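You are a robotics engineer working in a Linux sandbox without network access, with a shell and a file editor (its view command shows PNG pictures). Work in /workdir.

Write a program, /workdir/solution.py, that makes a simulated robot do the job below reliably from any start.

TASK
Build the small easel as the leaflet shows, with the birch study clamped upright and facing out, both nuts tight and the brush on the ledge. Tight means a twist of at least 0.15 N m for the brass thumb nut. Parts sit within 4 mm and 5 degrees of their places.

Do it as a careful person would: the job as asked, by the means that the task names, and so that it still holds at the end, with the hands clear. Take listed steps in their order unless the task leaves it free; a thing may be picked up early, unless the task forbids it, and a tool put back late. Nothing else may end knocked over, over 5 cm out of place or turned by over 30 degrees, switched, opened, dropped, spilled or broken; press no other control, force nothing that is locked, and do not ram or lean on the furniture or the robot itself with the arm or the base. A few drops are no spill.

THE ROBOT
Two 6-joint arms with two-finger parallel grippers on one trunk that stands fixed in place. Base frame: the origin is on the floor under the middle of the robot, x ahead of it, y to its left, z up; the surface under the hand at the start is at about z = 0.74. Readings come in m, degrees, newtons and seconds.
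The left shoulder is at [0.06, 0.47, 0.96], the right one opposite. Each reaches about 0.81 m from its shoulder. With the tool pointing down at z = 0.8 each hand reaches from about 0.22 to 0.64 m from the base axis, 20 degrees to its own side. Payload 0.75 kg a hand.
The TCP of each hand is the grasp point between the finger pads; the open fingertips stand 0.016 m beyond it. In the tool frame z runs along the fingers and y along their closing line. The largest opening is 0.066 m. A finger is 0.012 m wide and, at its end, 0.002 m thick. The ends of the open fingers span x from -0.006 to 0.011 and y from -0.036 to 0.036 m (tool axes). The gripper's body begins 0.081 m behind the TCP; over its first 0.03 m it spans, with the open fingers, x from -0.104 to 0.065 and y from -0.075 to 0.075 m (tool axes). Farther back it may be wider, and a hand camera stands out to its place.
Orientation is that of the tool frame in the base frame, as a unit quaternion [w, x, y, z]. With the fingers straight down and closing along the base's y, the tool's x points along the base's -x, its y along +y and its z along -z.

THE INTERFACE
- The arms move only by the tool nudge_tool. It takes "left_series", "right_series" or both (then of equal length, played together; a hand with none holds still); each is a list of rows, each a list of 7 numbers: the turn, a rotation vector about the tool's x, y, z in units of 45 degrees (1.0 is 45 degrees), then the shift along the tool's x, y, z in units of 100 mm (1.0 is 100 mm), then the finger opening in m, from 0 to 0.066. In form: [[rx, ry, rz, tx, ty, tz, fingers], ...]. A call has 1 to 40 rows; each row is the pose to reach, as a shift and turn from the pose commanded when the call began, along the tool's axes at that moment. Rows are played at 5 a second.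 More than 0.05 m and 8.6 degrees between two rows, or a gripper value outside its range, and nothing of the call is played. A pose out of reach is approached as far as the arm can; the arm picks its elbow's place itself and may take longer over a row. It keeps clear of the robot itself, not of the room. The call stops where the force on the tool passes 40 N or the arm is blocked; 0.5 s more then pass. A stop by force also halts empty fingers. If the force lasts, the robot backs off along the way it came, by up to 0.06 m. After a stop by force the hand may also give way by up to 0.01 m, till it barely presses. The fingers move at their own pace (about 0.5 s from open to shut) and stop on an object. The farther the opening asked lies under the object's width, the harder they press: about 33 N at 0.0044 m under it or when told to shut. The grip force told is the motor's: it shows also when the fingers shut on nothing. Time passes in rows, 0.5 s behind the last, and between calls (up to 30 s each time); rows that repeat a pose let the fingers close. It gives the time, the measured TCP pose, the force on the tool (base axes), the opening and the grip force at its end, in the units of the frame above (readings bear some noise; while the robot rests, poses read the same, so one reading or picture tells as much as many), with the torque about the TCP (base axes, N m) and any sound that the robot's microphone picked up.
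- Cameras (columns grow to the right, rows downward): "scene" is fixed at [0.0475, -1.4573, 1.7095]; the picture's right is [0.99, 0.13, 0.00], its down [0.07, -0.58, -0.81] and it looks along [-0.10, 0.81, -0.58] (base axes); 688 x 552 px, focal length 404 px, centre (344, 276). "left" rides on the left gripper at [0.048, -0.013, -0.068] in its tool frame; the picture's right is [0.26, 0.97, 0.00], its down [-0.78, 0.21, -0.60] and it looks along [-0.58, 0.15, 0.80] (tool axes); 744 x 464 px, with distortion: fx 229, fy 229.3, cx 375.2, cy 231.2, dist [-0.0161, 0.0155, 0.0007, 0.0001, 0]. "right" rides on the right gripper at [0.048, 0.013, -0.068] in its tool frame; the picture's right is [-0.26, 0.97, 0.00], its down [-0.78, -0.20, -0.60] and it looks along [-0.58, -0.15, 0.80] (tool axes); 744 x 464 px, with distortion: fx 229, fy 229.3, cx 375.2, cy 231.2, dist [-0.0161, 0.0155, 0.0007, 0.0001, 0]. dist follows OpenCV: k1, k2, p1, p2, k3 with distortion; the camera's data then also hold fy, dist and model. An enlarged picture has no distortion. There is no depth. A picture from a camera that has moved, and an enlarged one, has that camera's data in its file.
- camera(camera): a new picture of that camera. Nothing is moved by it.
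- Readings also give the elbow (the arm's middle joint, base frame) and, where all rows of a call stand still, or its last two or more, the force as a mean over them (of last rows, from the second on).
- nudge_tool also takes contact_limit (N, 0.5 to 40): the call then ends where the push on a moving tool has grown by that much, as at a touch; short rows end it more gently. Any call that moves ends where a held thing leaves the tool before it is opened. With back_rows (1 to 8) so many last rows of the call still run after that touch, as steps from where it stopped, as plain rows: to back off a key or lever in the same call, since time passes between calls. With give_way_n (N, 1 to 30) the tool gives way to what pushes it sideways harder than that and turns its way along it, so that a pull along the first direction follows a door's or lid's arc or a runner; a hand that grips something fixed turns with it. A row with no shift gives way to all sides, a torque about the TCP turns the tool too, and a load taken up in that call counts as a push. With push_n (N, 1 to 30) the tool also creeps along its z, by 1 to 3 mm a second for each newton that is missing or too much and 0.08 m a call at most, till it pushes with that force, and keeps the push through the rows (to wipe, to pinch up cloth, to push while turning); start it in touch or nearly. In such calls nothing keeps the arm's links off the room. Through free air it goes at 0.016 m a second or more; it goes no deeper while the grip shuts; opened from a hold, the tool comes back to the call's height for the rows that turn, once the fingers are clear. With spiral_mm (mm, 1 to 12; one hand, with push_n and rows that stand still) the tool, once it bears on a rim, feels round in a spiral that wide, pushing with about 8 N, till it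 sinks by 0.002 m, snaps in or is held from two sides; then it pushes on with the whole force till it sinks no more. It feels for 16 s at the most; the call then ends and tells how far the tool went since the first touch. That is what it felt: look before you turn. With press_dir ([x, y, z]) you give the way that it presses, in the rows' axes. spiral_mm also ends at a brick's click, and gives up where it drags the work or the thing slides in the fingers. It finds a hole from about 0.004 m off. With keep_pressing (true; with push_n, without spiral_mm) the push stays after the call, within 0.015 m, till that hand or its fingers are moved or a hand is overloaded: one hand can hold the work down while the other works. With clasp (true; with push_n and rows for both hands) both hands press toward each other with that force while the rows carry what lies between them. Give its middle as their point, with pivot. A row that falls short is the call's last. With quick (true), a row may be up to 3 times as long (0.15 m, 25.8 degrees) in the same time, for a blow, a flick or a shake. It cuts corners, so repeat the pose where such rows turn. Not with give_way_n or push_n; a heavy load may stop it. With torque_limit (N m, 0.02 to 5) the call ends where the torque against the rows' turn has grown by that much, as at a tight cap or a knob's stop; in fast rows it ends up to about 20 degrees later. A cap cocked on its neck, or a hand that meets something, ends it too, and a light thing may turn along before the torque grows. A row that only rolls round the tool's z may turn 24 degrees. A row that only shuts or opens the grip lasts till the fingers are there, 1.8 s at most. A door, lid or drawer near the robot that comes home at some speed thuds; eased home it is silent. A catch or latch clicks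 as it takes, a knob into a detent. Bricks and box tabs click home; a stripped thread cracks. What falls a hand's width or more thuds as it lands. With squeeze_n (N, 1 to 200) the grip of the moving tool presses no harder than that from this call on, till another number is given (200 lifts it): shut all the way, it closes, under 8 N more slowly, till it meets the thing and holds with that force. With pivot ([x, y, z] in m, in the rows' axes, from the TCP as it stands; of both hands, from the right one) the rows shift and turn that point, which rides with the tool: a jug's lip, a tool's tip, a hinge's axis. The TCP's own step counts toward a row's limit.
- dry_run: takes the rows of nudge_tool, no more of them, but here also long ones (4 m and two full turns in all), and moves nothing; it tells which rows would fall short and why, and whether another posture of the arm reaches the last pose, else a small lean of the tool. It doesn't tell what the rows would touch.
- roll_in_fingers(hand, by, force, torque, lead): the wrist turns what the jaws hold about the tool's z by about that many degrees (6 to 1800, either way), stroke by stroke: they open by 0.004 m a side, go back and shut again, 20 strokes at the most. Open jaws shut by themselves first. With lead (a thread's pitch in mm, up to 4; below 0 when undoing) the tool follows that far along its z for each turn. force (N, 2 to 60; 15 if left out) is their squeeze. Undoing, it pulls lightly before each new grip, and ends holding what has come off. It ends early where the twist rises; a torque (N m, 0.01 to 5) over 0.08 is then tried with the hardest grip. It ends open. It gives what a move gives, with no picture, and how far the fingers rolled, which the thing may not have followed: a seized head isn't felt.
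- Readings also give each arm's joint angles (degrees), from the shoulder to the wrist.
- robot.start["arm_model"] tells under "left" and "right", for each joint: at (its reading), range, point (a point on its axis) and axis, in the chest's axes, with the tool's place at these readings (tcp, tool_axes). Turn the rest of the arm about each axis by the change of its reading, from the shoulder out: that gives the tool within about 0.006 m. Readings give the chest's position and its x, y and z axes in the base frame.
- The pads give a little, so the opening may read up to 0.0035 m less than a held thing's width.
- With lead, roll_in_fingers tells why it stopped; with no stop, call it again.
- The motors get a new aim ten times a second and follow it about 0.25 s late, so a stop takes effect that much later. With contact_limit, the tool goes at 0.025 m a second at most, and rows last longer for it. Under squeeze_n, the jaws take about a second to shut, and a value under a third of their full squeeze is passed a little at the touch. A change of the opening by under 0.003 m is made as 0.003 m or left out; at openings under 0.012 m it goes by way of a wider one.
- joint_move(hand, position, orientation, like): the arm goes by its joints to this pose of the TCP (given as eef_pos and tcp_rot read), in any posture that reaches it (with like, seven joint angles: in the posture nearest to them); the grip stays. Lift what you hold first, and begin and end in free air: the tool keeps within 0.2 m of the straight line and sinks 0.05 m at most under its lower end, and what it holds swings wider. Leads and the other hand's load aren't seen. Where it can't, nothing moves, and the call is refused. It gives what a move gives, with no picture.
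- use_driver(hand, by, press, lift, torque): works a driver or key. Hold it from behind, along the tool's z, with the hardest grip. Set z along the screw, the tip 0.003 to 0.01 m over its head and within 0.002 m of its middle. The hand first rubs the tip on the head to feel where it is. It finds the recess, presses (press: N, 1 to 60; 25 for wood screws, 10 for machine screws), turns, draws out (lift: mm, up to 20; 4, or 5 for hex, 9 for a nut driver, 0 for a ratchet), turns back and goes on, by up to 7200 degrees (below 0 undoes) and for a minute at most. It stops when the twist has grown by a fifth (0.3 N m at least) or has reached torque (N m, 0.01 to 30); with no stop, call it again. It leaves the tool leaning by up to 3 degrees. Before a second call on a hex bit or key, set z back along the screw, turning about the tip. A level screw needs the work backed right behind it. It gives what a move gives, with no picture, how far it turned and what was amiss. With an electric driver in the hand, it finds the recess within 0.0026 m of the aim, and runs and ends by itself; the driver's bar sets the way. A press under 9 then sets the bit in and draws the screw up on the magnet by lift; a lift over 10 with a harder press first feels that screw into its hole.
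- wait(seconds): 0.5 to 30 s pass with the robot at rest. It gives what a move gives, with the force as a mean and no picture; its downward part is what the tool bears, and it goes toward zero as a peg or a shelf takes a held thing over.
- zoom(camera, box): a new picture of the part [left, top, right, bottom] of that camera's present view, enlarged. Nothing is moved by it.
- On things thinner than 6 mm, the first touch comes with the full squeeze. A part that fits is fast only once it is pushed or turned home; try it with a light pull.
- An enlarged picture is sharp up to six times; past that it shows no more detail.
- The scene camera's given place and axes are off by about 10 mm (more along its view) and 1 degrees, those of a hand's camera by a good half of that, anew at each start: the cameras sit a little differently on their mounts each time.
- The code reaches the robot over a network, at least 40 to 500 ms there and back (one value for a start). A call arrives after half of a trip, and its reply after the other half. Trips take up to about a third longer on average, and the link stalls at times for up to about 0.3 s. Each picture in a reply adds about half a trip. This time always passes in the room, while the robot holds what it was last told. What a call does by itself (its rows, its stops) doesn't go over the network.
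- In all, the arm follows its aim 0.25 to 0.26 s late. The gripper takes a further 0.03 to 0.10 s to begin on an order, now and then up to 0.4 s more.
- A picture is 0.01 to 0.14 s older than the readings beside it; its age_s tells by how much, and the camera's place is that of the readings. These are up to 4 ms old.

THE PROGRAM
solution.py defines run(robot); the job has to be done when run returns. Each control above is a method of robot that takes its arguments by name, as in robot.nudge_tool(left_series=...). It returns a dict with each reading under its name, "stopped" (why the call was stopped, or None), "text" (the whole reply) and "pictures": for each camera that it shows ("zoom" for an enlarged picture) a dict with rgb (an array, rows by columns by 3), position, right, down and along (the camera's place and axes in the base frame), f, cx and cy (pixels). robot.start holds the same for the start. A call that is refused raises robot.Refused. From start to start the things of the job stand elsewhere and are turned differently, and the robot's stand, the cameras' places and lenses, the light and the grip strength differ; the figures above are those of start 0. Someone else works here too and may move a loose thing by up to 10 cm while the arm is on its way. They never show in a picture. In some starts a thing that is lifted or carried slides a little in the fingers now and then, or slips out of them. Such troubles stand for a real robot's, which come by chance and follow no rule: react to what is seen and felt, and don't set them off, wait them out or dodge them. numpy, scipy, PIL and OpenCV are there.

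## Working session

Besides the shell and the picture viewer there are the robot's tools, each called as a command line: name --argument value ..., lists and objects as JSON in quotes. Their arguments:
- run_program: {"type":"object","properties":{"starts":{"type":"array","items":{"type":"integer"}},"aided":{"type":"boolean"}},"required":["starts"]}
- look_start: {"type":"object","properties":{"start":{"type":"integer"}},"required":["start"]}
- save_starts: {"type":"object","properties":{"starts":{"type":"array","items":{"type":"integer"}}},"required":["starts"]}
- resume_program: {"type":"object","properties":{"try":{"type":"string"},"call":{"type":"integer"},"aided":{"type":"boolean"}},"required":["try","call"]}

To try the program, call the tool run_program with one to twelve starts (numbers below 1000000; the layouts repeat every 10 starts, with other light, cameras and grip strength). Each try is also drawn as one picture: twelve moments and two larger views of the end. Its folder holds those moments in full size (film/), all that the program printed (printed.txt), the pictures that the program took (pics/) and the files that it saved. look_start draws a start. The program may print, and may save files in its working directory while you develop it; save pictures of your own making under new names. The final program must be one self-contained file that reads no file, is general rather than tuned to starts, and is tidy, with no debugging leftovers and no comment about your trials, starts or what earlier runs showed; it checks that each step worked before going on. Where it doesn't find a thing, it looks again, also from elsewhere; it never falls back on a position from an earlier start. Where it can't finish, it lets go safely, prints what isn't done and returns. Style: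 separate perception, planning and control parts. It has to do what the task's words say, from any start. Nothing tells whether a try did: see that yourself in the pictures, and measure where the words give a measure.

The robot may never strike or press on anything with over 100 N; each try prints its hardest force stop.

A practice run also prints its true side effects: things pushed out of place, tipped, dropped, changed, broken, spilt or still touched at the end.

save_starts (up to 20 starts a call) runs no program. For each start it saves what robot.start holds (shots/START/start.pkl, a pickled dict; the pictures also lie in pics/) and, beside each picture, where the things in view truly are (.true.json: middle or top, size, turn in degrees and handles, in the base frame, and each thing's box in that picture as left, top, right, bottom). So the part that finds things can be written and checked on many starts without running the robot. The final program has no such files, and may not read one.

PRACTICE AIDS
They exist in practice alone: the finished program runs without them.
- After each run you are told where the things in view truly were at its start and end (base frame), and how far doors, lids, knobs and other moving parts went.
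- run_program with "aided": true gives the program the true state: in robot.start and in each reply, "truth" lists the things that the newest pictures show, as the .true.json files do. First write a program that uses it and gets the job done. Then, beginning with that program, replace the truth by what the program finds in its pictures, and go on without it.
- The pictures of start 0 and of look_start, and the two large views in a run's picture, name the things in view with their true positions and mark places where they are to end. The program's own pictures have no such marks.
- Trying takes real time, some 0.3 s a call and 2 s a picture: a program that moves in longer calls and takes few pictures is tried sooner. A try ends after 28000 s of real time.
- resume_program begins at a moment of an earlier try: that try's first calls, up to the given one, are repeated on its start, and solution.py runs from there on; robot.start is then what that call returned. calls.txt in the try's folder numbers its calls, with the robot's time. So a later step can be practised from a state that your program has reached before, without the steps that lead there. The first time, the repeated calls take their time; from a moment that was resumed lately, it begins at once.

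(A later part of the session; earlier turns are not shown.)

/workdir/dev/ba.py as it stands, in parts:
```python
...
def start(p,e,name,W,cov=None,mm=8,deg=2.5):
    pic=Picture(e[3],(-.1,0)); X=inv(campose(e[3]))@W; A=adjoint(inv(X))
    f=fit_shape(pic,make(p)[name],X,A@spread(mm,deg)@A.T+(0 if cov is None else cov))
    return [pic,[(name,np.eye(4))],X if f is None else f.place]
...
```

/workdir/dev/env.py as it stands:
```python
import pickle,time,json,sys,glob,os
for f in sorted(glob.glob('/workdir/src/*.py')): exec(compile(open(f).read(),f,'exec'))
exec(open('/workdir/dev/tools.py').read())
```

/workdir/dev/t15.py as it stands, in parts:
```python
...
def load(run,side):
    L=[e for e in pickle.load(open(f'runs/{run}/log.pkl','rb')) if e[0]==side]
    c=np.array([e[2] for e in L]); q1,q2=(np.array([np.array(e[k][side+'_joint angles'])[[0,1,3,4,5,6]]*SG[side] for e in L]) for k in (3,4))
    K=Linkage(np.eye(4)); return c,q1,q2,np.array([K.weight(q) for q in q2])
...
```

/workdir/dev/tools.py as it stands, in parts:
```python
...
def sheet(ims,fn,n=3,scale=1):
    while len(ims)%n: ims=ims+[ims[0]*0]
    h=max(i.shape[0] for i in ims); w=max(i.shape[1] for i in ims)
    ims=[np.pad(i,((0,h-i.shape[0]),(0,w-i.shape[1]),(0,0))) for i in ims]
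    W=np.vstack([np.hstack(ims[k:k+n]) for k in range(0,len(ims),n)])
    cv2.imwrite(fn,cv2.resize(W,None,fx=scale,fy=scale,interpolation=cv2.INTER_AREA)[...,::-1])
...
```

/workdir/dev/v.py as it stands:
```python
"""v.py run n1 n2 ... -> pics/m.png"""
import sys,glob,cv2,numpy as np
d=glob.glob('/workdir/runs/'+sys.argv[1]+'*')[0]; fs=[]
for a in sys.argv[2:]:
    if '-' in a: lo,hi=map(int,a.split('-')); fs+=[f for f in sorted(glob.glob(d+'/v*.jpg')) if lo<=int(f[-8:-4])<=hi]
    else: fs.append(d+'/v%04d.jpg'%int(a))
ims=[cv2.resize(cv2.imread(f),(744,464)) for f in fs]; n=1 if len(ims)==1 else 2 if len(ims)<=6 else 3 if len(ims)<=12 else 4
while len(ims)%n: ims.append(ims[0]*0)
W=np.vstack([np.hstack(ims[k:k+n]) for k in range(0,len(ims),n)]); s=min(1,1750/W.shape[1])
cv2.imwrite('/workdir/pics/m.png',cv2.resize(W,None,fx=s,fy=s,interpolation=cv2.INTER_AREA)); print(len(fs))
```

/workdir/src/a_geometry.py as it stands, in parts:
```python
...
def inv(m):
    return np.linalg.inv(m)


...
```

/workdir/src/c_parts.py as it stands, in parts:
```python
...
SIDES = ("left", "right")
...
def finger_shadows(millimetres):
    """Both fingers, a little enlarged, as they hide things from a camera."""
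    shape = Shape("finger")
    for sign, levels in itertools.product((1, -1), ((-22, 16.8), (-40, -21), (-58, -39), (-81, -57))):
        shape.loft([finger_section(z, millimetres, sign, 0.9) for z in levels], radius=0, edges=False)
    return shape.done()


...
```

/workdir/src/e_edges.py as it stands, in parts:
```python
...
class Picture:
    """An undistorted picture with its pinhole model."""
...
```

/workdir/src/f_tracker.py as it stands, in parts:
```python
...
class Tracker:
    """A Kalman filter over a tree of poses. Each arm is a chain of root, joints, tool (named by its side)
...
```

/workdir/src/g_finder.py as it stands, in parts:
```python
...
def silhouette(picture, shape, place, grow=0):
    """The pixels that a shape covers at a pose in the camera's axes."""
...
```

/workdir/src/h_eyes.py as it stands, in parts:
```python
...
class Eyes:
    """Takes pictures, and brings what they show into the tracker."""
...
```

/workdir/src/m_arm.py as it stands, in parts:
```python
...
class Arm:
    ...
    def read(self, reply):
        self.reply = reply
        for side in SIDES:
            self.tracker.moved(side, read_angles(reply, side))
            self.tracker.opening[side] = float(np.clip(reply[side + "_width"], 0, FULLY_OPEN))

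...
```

```bash
cd /workdir; cut -c1-250 runs/013_start0/log.txt | head -70; grep END runs/013_start0/log.txt runs/013_start7/log.txt -h; ls runs/013_start0 | tr '\n' ' '
```

```text
   0     0 STEP 0
   0     0 CHECKPOINT 0
   2     2     grip left 66.0 -> 65.9 0.1
   3     2     see left left 0.97/156
   4     3     grip left 30.0 -> 30.0 0.0
   5     3     see left left 0.93/179
   7     5     grip right 66.0 -> 65.9 0.0
   8     5     see right right 0.97/153
   9     6     grip right 30.0 -> 30.0 0.1
  10     6     see right right 0.94/181
  12     6     see left base 0.78/932 base 0.82/437 board 0.82/151
  13     6     see right base 0.84/169 board 0.83/202
  13     6 > find [base,study,ledge,mast]
  13     6 > watch left [0.5 0.1 0.8]
  14    10     move left 136mm   err [-0.9  0.1  2.2] 0.3deg F [-3.4  3.1 -0.4] w 30.0
  16    10     see left base 0.87/525 board 0.84/149
  18    10     see left mast 0.69/327
  19    10     see left upright 1 0.98/221
  20    10     see left upright 2 0.76/281
  20    10     see left rail 0.93/288
  20    10 > watch right [ 0.5 -0.3  0.8]
  21    18     move right 264mm   err [0.  0.2 0.7] 0.2deg F [-1.2 -0.7  0.2] w 30.0
  23    18     see right base 0.80/437 board 0.65/72 upright 1 0.99/16 upright 2 0.58/55
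  27    18     see right clamp 0.70/373
  30    18 > watch right [ 0.5 -0.1  0.8]
  31    37     move right 137mm   err [ 0.5 -0.5 -1.6] 0.2deg F [1.2 1.  1.3] w 30.0
  33    37     see right base 0.85/603 board 0.85/165 upright 1 0.95/43 BAD-upright 2 0.46/38
  35    37     see right ledge 0.75/830
  36    37     see right nut 1 0.56/141
  37    37 > watch left [0.5 0.1 0.8]
  38    53     move left 110mm   err [ 0.5 -0.8 -0.7] 0.2deg F [-1.1  0.3 -0.1] w 30.0
  40    53     see left base 0.73/85 board 0.90/146 mast 0.60/214 upright 1 0.93/225 upright 2 0.53/226 rail 0.91/124 nut 1 0.80/34
  42    53     see left study 0.52/353
  43    53 > watch right [ 0.5 -0.3  0.8]
  44    66     move right 187mm   err [-0.3 -0.1  1.9] 0.5deg F [-5.  -0.4  0.3] w 30.0
  46    66     see right base 0.88/228 board 0.71/146 clamp 0.85/100 ledge 0.79/431
  47    66 > watch right [ 0.5 -0.1  0.8]
  48    80     move right 102mm   err [1.2 0.5 1.9] 0.5deg F [-3.3  0.4  0.8] w 30.0
  50    80     see right base 0.83/629 board 0.71/103 mast 0.90/50 upright 1 0.85/78 upright 2 0.64/109 rail 0.90/29 ledge 0.68/151 BAD-study 0.38/103
  52    80 > watch left [0.5 0.1 0.8]
  53    96     move left 49mm   err [ 0.2 -0.3  0.5] 0.5deg F [ 0.9 -0.7  2.1] w 30.0
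  55    96     see left base 0.74/216 board 0.53/157 mast 0.94/262 upright 1 0.97/238 upright 2 0.59/222 rail 0.92/276 ledge 0.54/140
  57    96 > watch right [ 0.5 -0.3  0.8]
  58   111     move right 240mm   err [-2.5  0.2  0.6] 0.5deg F [ 5.6 -1.3 -0.6] w 30.0
  60   111     see right base 0.87/89 board 0.63/161 clamp 0.65/184 ledge 0.89/480
  62   111 > watch right [ 0.5 -0.1  0.8]
  63   127     move right 345mm   err [ 1.  -0.   0.9] 0.5deg F [-5.3 -3.8 -1.5] w 30.0
  65   127     see right base 0.87/576 board 0.72/167 clamp 0.89/17 ledge 0.72/257
  67   127 TROUBLE cannot find: brush, nut 2
  67   127 CHECKPOINT 67
  67   127 END base room [ 512.2 -115.5  774.2] 0.3
  67   127 END board room [ 494.9 -115.4  759.5] 0.3
  67   127 END mast room [468.2 161.8 759.1] 3.1
  67   127 END upright 1 room [488.6 113.7 759.1] 49.2
  67   127 END upright 2 room [437.8  56.8 759. ] 160.6
  67   127 END rail room [462.7 216.8 758. ] 89.2
  67   127 END clamp room [ 571.6 -437.7  763.4] -156.5
  67   127 END ledge room [ 468.7 -326.1  761.4] -88.7
  67   127 END nut 1 room [623.3  75.1 763.2] -37.3
  67   127 END study room [320.3 193.1 813.1] 0.4
  67   127 END base room [ 512.2 -115.5  774.2] 0.3
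  67   127 END board room [ 494.9 -115.4  759.5] 0.3
  67   127 END mast room [468.2 161.8 759.1] 3.1
  67   127 END upright 1 room [488.6 113.7 759.1] 49.2
  67   127 END upright 2 room [437.8  56.8 759. ] 160.6
  67   127 END rail room [462.7 216.8 758. ] 89.2
  67   127 END clamp room [ 571.6 -437.7  763.4] -156.5
  67   127 END ledge room [ 468.7 -326.1  761.4] -88.7
  67   127 END nut 1 room [623.3  75.1 763.2] -37.3
  67   127 END study room [320.3 193.1 813.1] 0.4
  72   139 END base room [456.3 -88.2 774.2] -1.0
  72   139 END board room [439.2 -87.7 759.5] -1.0
  72   139 END study room [ 569.9 -346.3  813.4] -1.1
  72   139 END upright 1 room [437.8 141.5 759. ] -168.9
  72   139 END upright 2 room [426.7  83.6 759.1] 17.3
  72   139 END nut 1 room [609.8 158.5 759.2] 2.0
  72   139 END clamp room [ 338.7 -467.1  761. ] 157.9
  72   139 END ledge room [ 471.1 -301.7  760.9] 90.1
  72   139 END rail room [ 224.4 -208.6  756.3] -134.8
  72   139 END brush room [ 293.9 -100.4  763.1] 1.0
  72   139 END mast room [419.  189.8 759. ] -38.9
  72   139 END nut 2 room [497.  235.4 756. ] -4.9
calls.txt ck0000.pkl ck0067.pkl film film.png log.txt pics printed.txt solution.py v0003.jpg v0003.pkl v0005.jpg v0005.pkl v0008.jpg v0008.pkl v0010.jpg v0010.pkl v0011.jpg v0011.pkl v0012.jpg v0012.pkl v0013.jpg v0013.pkl v0015.jpg v0015.pkl v0016.jpg v0016.pkl v0017.jpg v0017.pkl v0018.jpg v0018.pkl v0019.jpg v0019.pkl v0020.jpg v0020.pkl v0022.jpg v0022.pkl v0023.jpg v0023.pkl v0024.jpg v0024.pkl v0025.jpg v0025.pkl v0026.jpg v0026.pkl v0027.jpg v0027.pkl v0028.jpg v0028.pkl v0029.jpg v0029.pkl v0030.jpg v0030.pkl v0032.jpg v0032.pkl v0033.jpg v0033.pkl v0034.jpg v0034.pkl v0035.jpg v0035.pkl v0036.jpg v0036.pkl v0037.jpg v0037.pkl v0039.jpg v0039.pkl v0040.jpg v0040.pkl v0041.jpg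 v0041.pkl v0042.jpg v0042.pkl v0043.jpg v0043.pkl v0045.jpg v0045.pkl v0046.jpg v0046.pkl v0047.jpg v0047.pkl v0049.jpg v0049.pkl v0050.jpg v0050.pkl v0051.jpg v0051.pkl v0052.jpg v0052.pkl v0054.jpg v0054.pkl v0055.jpg v0055.pkl v0056.jpg v0056.pkl v0057.jpg v0057.pkl v0059.jpg v0059.pkl v0060.jpg v0060.pkl v0061.jpg v0061.pkl v0062.jpg v0062.pkl v0064.jpg v0064.pkl v0065.jpg v0065.pkl v0066.jpg v0066.pkl v0067.jpg v0067.pkl 
```

```bash
cd /workdir; python dev/v.py 013_start0 16 17 20 23 25 28 33 36 40 41 46 50
```

```text
12
```

View /workdir/pics/m.png

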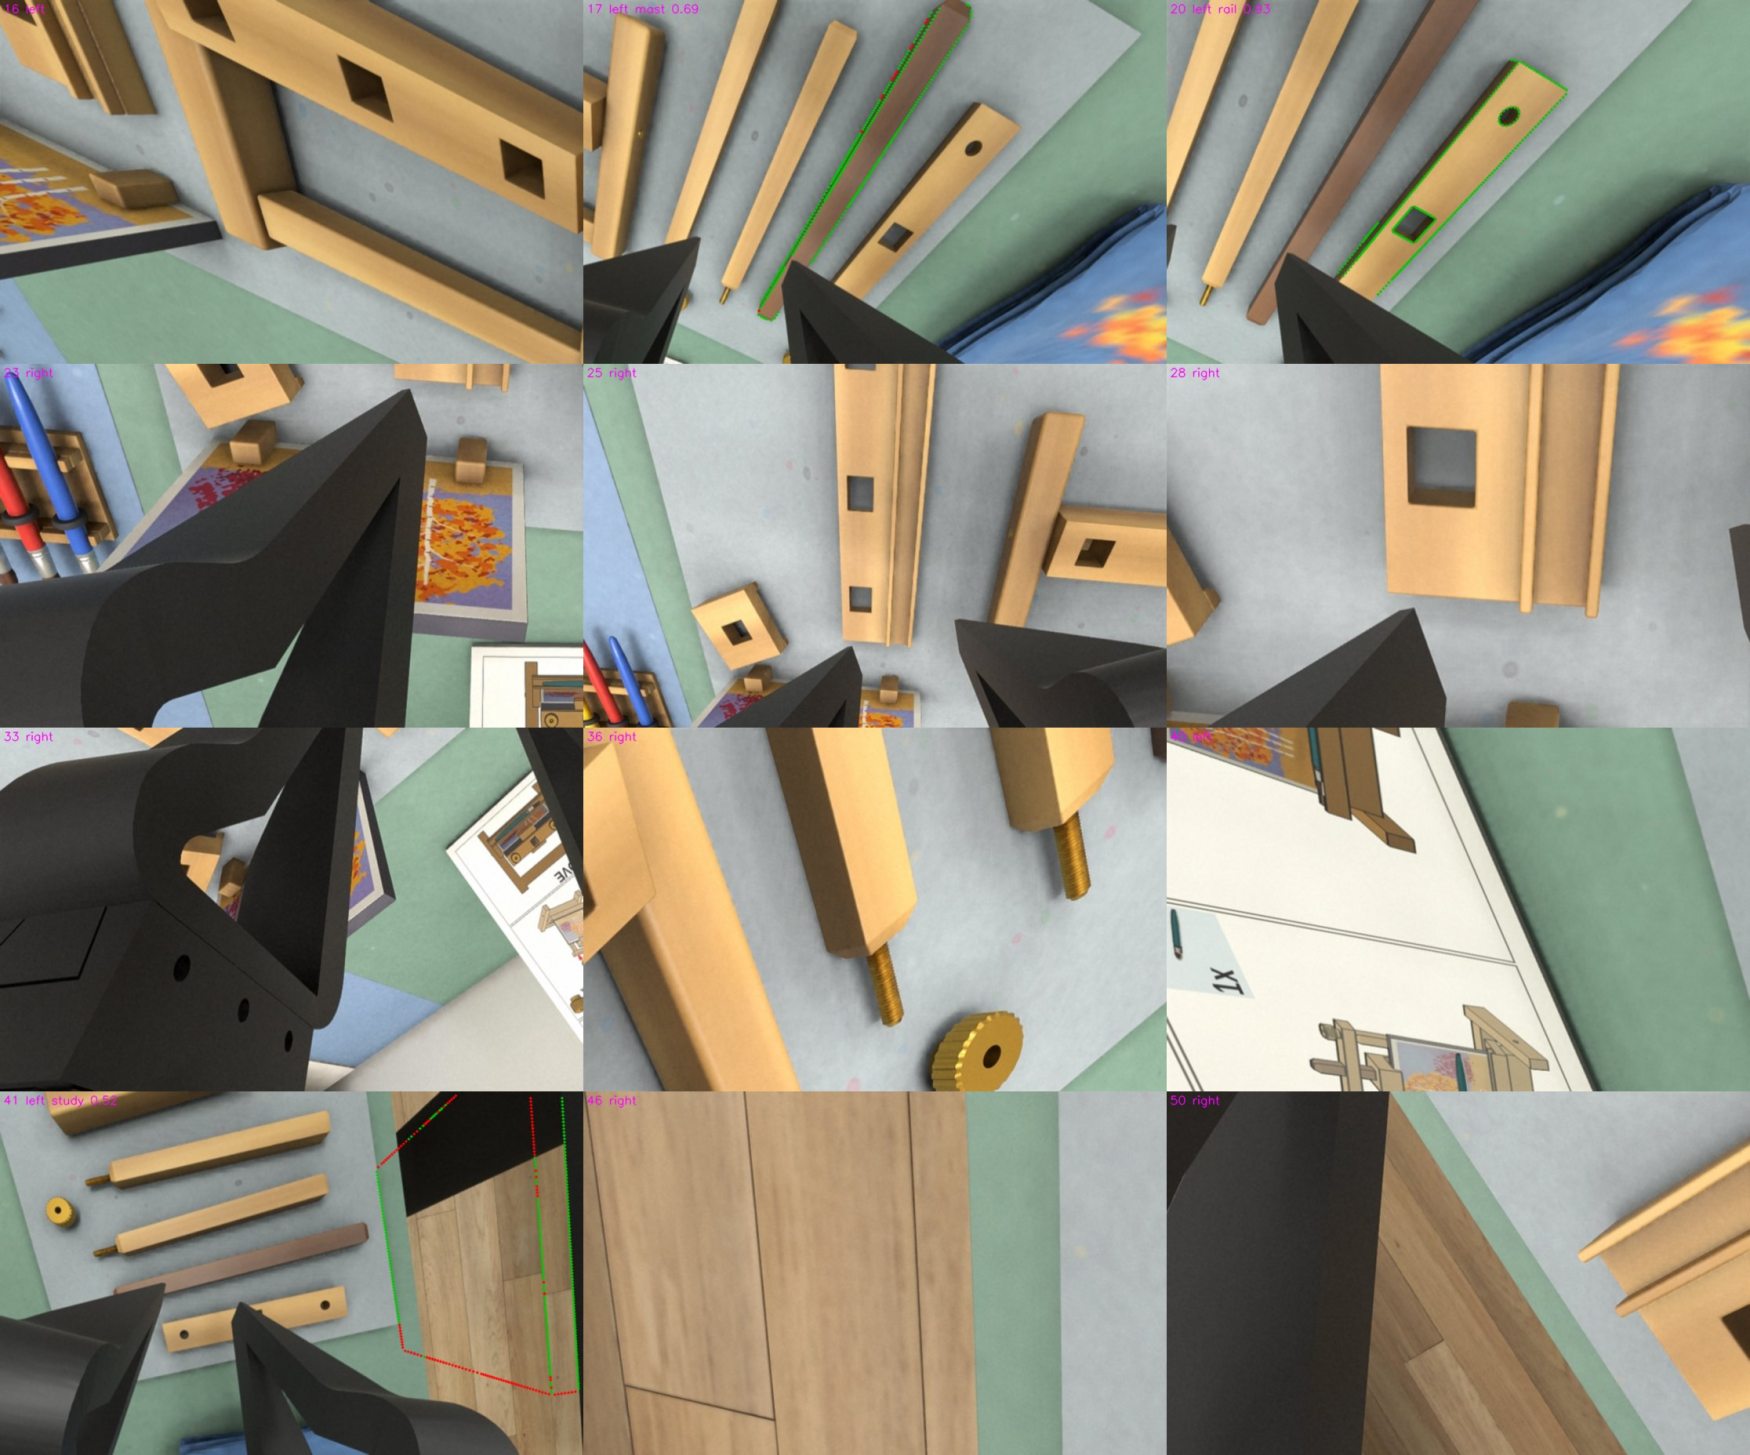

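```bash
cd /workdir; python dev/v.py 013_start0 11 12 13 15 22 32
```

```text
6
```

View /workdir/pics/m.png

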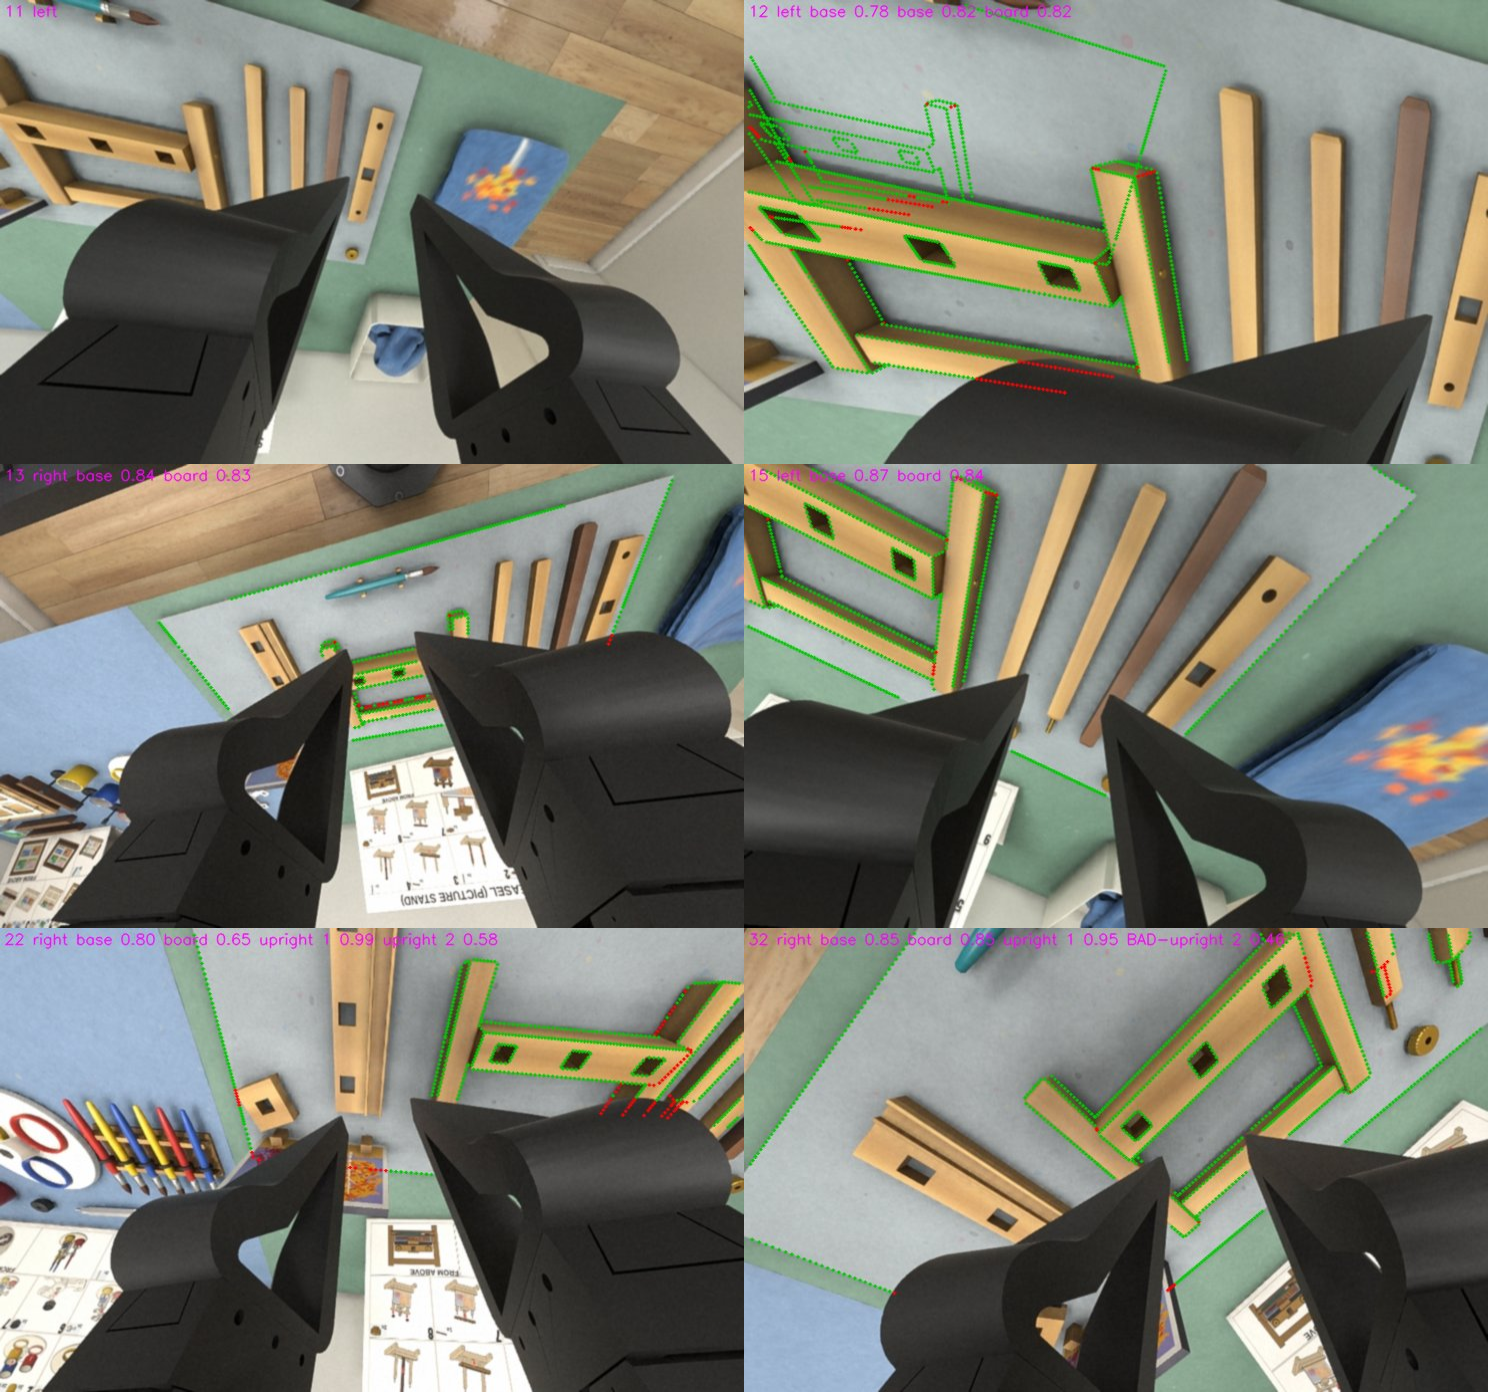

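```bash
cd /workdir; cat >> dev/tools.py <<'E'
def loadview(run,n):
    d=glob.glob('/workdir/runs/'+run+'*')[0]; side,f,c,tint,st=pickle.load(open(d+'/v%04d.pkl'%n,'rb'))
    T=Tracker([0,0,.96]); T.__dict__.update(pickle.loads(st))
    js=sorted(glob.glob(d+'/pics/*_zoom.json')); k=[int(x[-8:-4]) for x in sorted(glob.glob(d+'/v*.pkl'))].index(n)
    js.sort(key=lambda p:int(os.path.basename(p).split('_')[0]))
    pic=Picture(dict(f=f,cx=c[0]+.5,cy=c[1]+.5,rgb=cv2.imread(js[k][:-4]+'png')[...,::-1]),tint)
    return side,pic,T
def offline_eyes(T,pic):
    E=Eyes.__new__(Eyes); E.tracker=T; E.tint={s:pic.tint.copy() for s in SIDES}; E.picture=lambda *a,**k:pic; return E
E
cat > /tmp/t.py <<'E'
exec(open('dev/env.py').read())
ims=[]
for n in (11,13):
    side,pic,T=loadview('013_start0',n); m=silhouette(pic,finger_shadows(30),inv(T.local[side+' camera']))
    im=pic.rgb.clip(0,255).astype(np.uint8).copy(); im[m^cv2.erode(m.astype(np.uint8),np.ones((3,3))).astype(bool)]=(255,0,0); ims.append(im)
    E=offline_eyes(T,pic)
for side in SIDES:
    p=pickle.load(open('shots/0/start.pkl','rb'))['pictures'][side]; pic=Picture(p);m=silhouette(pic,finger_shadows(66),inv(T.local[side+' camera']))
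    im=pic.rgb.clip(0,255).astype(np.uint8).copy(); im[m^cv2.erode(m.astype(np.uint8),np.ones((3,3))).astype(bool)]=(255,0,0); ims.append(im)
sheet(ims,'pics/m.png',2)
E
python /tmp/t.py; ls runs/013_start0/pics | wc -l
```

```text
110
```

View /workdir/pics/m.png

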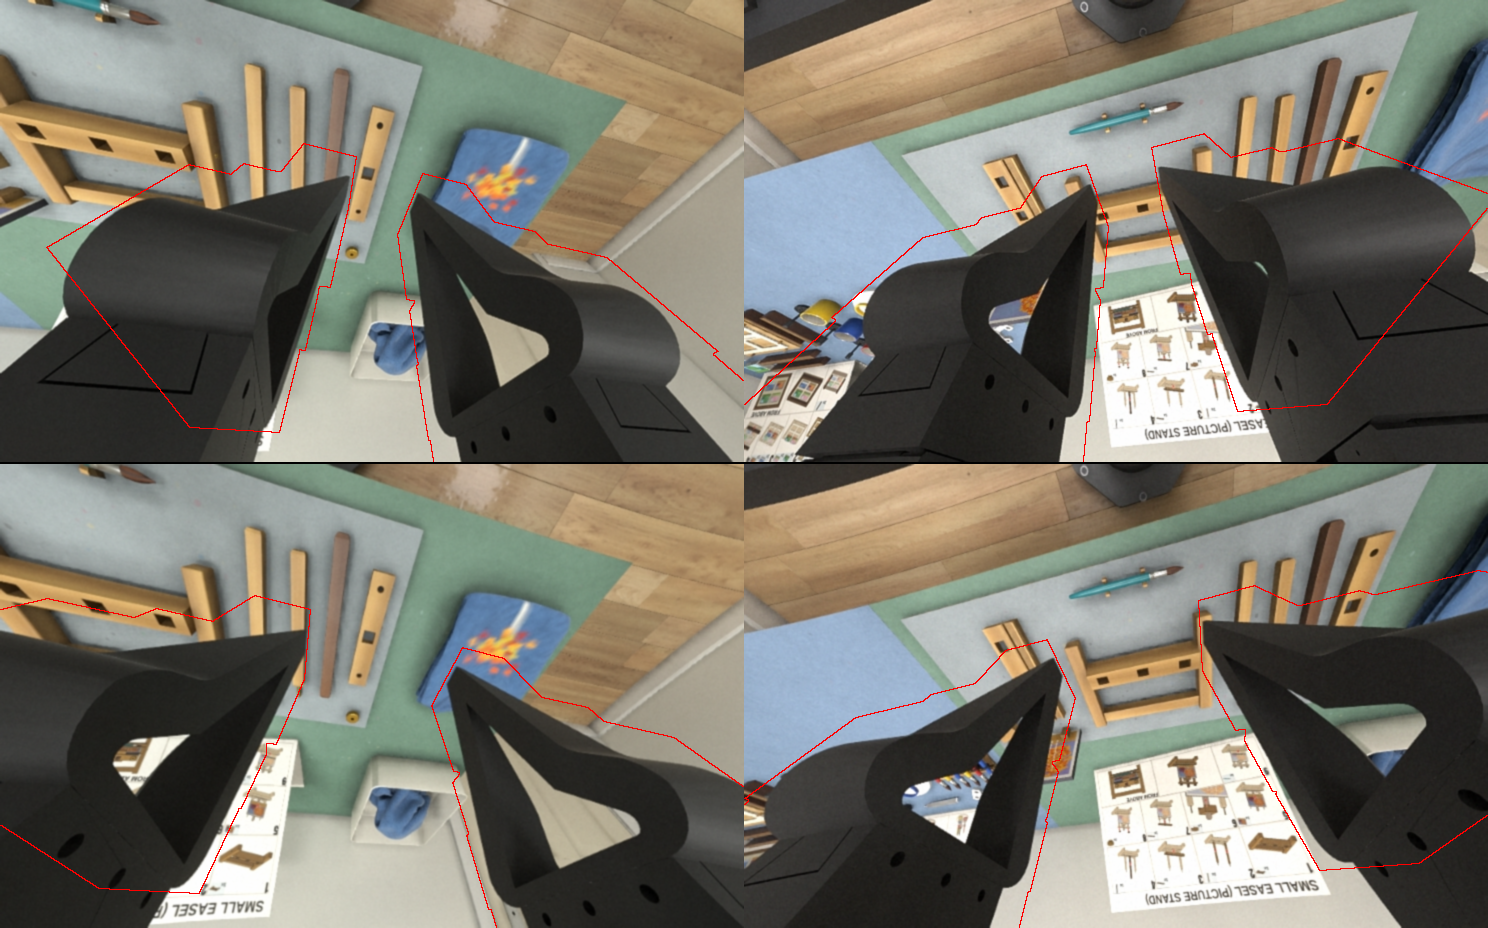

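```bash
cd /workdir; grep see runs/013_start7/log.txt | cut -c1-170 | head -30; python dev/v.py 013_start0 26 34 35 58-60 45
```

```text
   3     2     see left left 0.99/153
   5     4     see left left 0.98/180
   8     7     see right right 0.95/156
  10     8     see right right 0.93/179
  12     8     see left base 0.76/1257 base 0.81/498 board 0.90/115
  13     8     see right base 0.79/292 board 0.74/224
  16    14     see left base 0.85/483 board 0.78/118
  17    14     see left study 0.90/583
  20    14     see left upright 1 0.96/185
  21    14     see left upright 2 0.95/205
  26    14     see left nut 1 0.73/116
  31    39     see right base 0.91/342 board 0.72/96 study 0.78/130
  36    39     see right clamp 0.73/277
  41    60     see right base 0.83/684 board 0.83/177 study 0.85/133 upright 2 0.89/49 clamp 0.56/65
  46    78     see left base 0.83/167 board 0.79/110 study 0.85/58 upright 1 0.97/187 upright 2 0.99/156 nut 1 0.76/25
  59   104     see right base 0.76/546 board 0.78/112 study 0.73/87 clamp 0.70/149
  61   104     see right ledge 0.56/604
  64   120     see right base 0.75/638 board 0.66/140 study 0.85/130 upright 2 0.92/51 BAD-ledge 0.22/73
  65   120     see right rail 0.66/238
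  66   120     see right brush 0.66/141
  71   139     see left base 0.72/171 board 0.65/115 upright 1 0.97/169 upright 2 0.97/144 nut 1 0.67/39 clamp 0.61/18 BAD-ledge 0.46/50 BAD-rail 0.01/25
  72   139     see left mast 0.98/365
  72   139     see left nut 2 0.52/70
6
```

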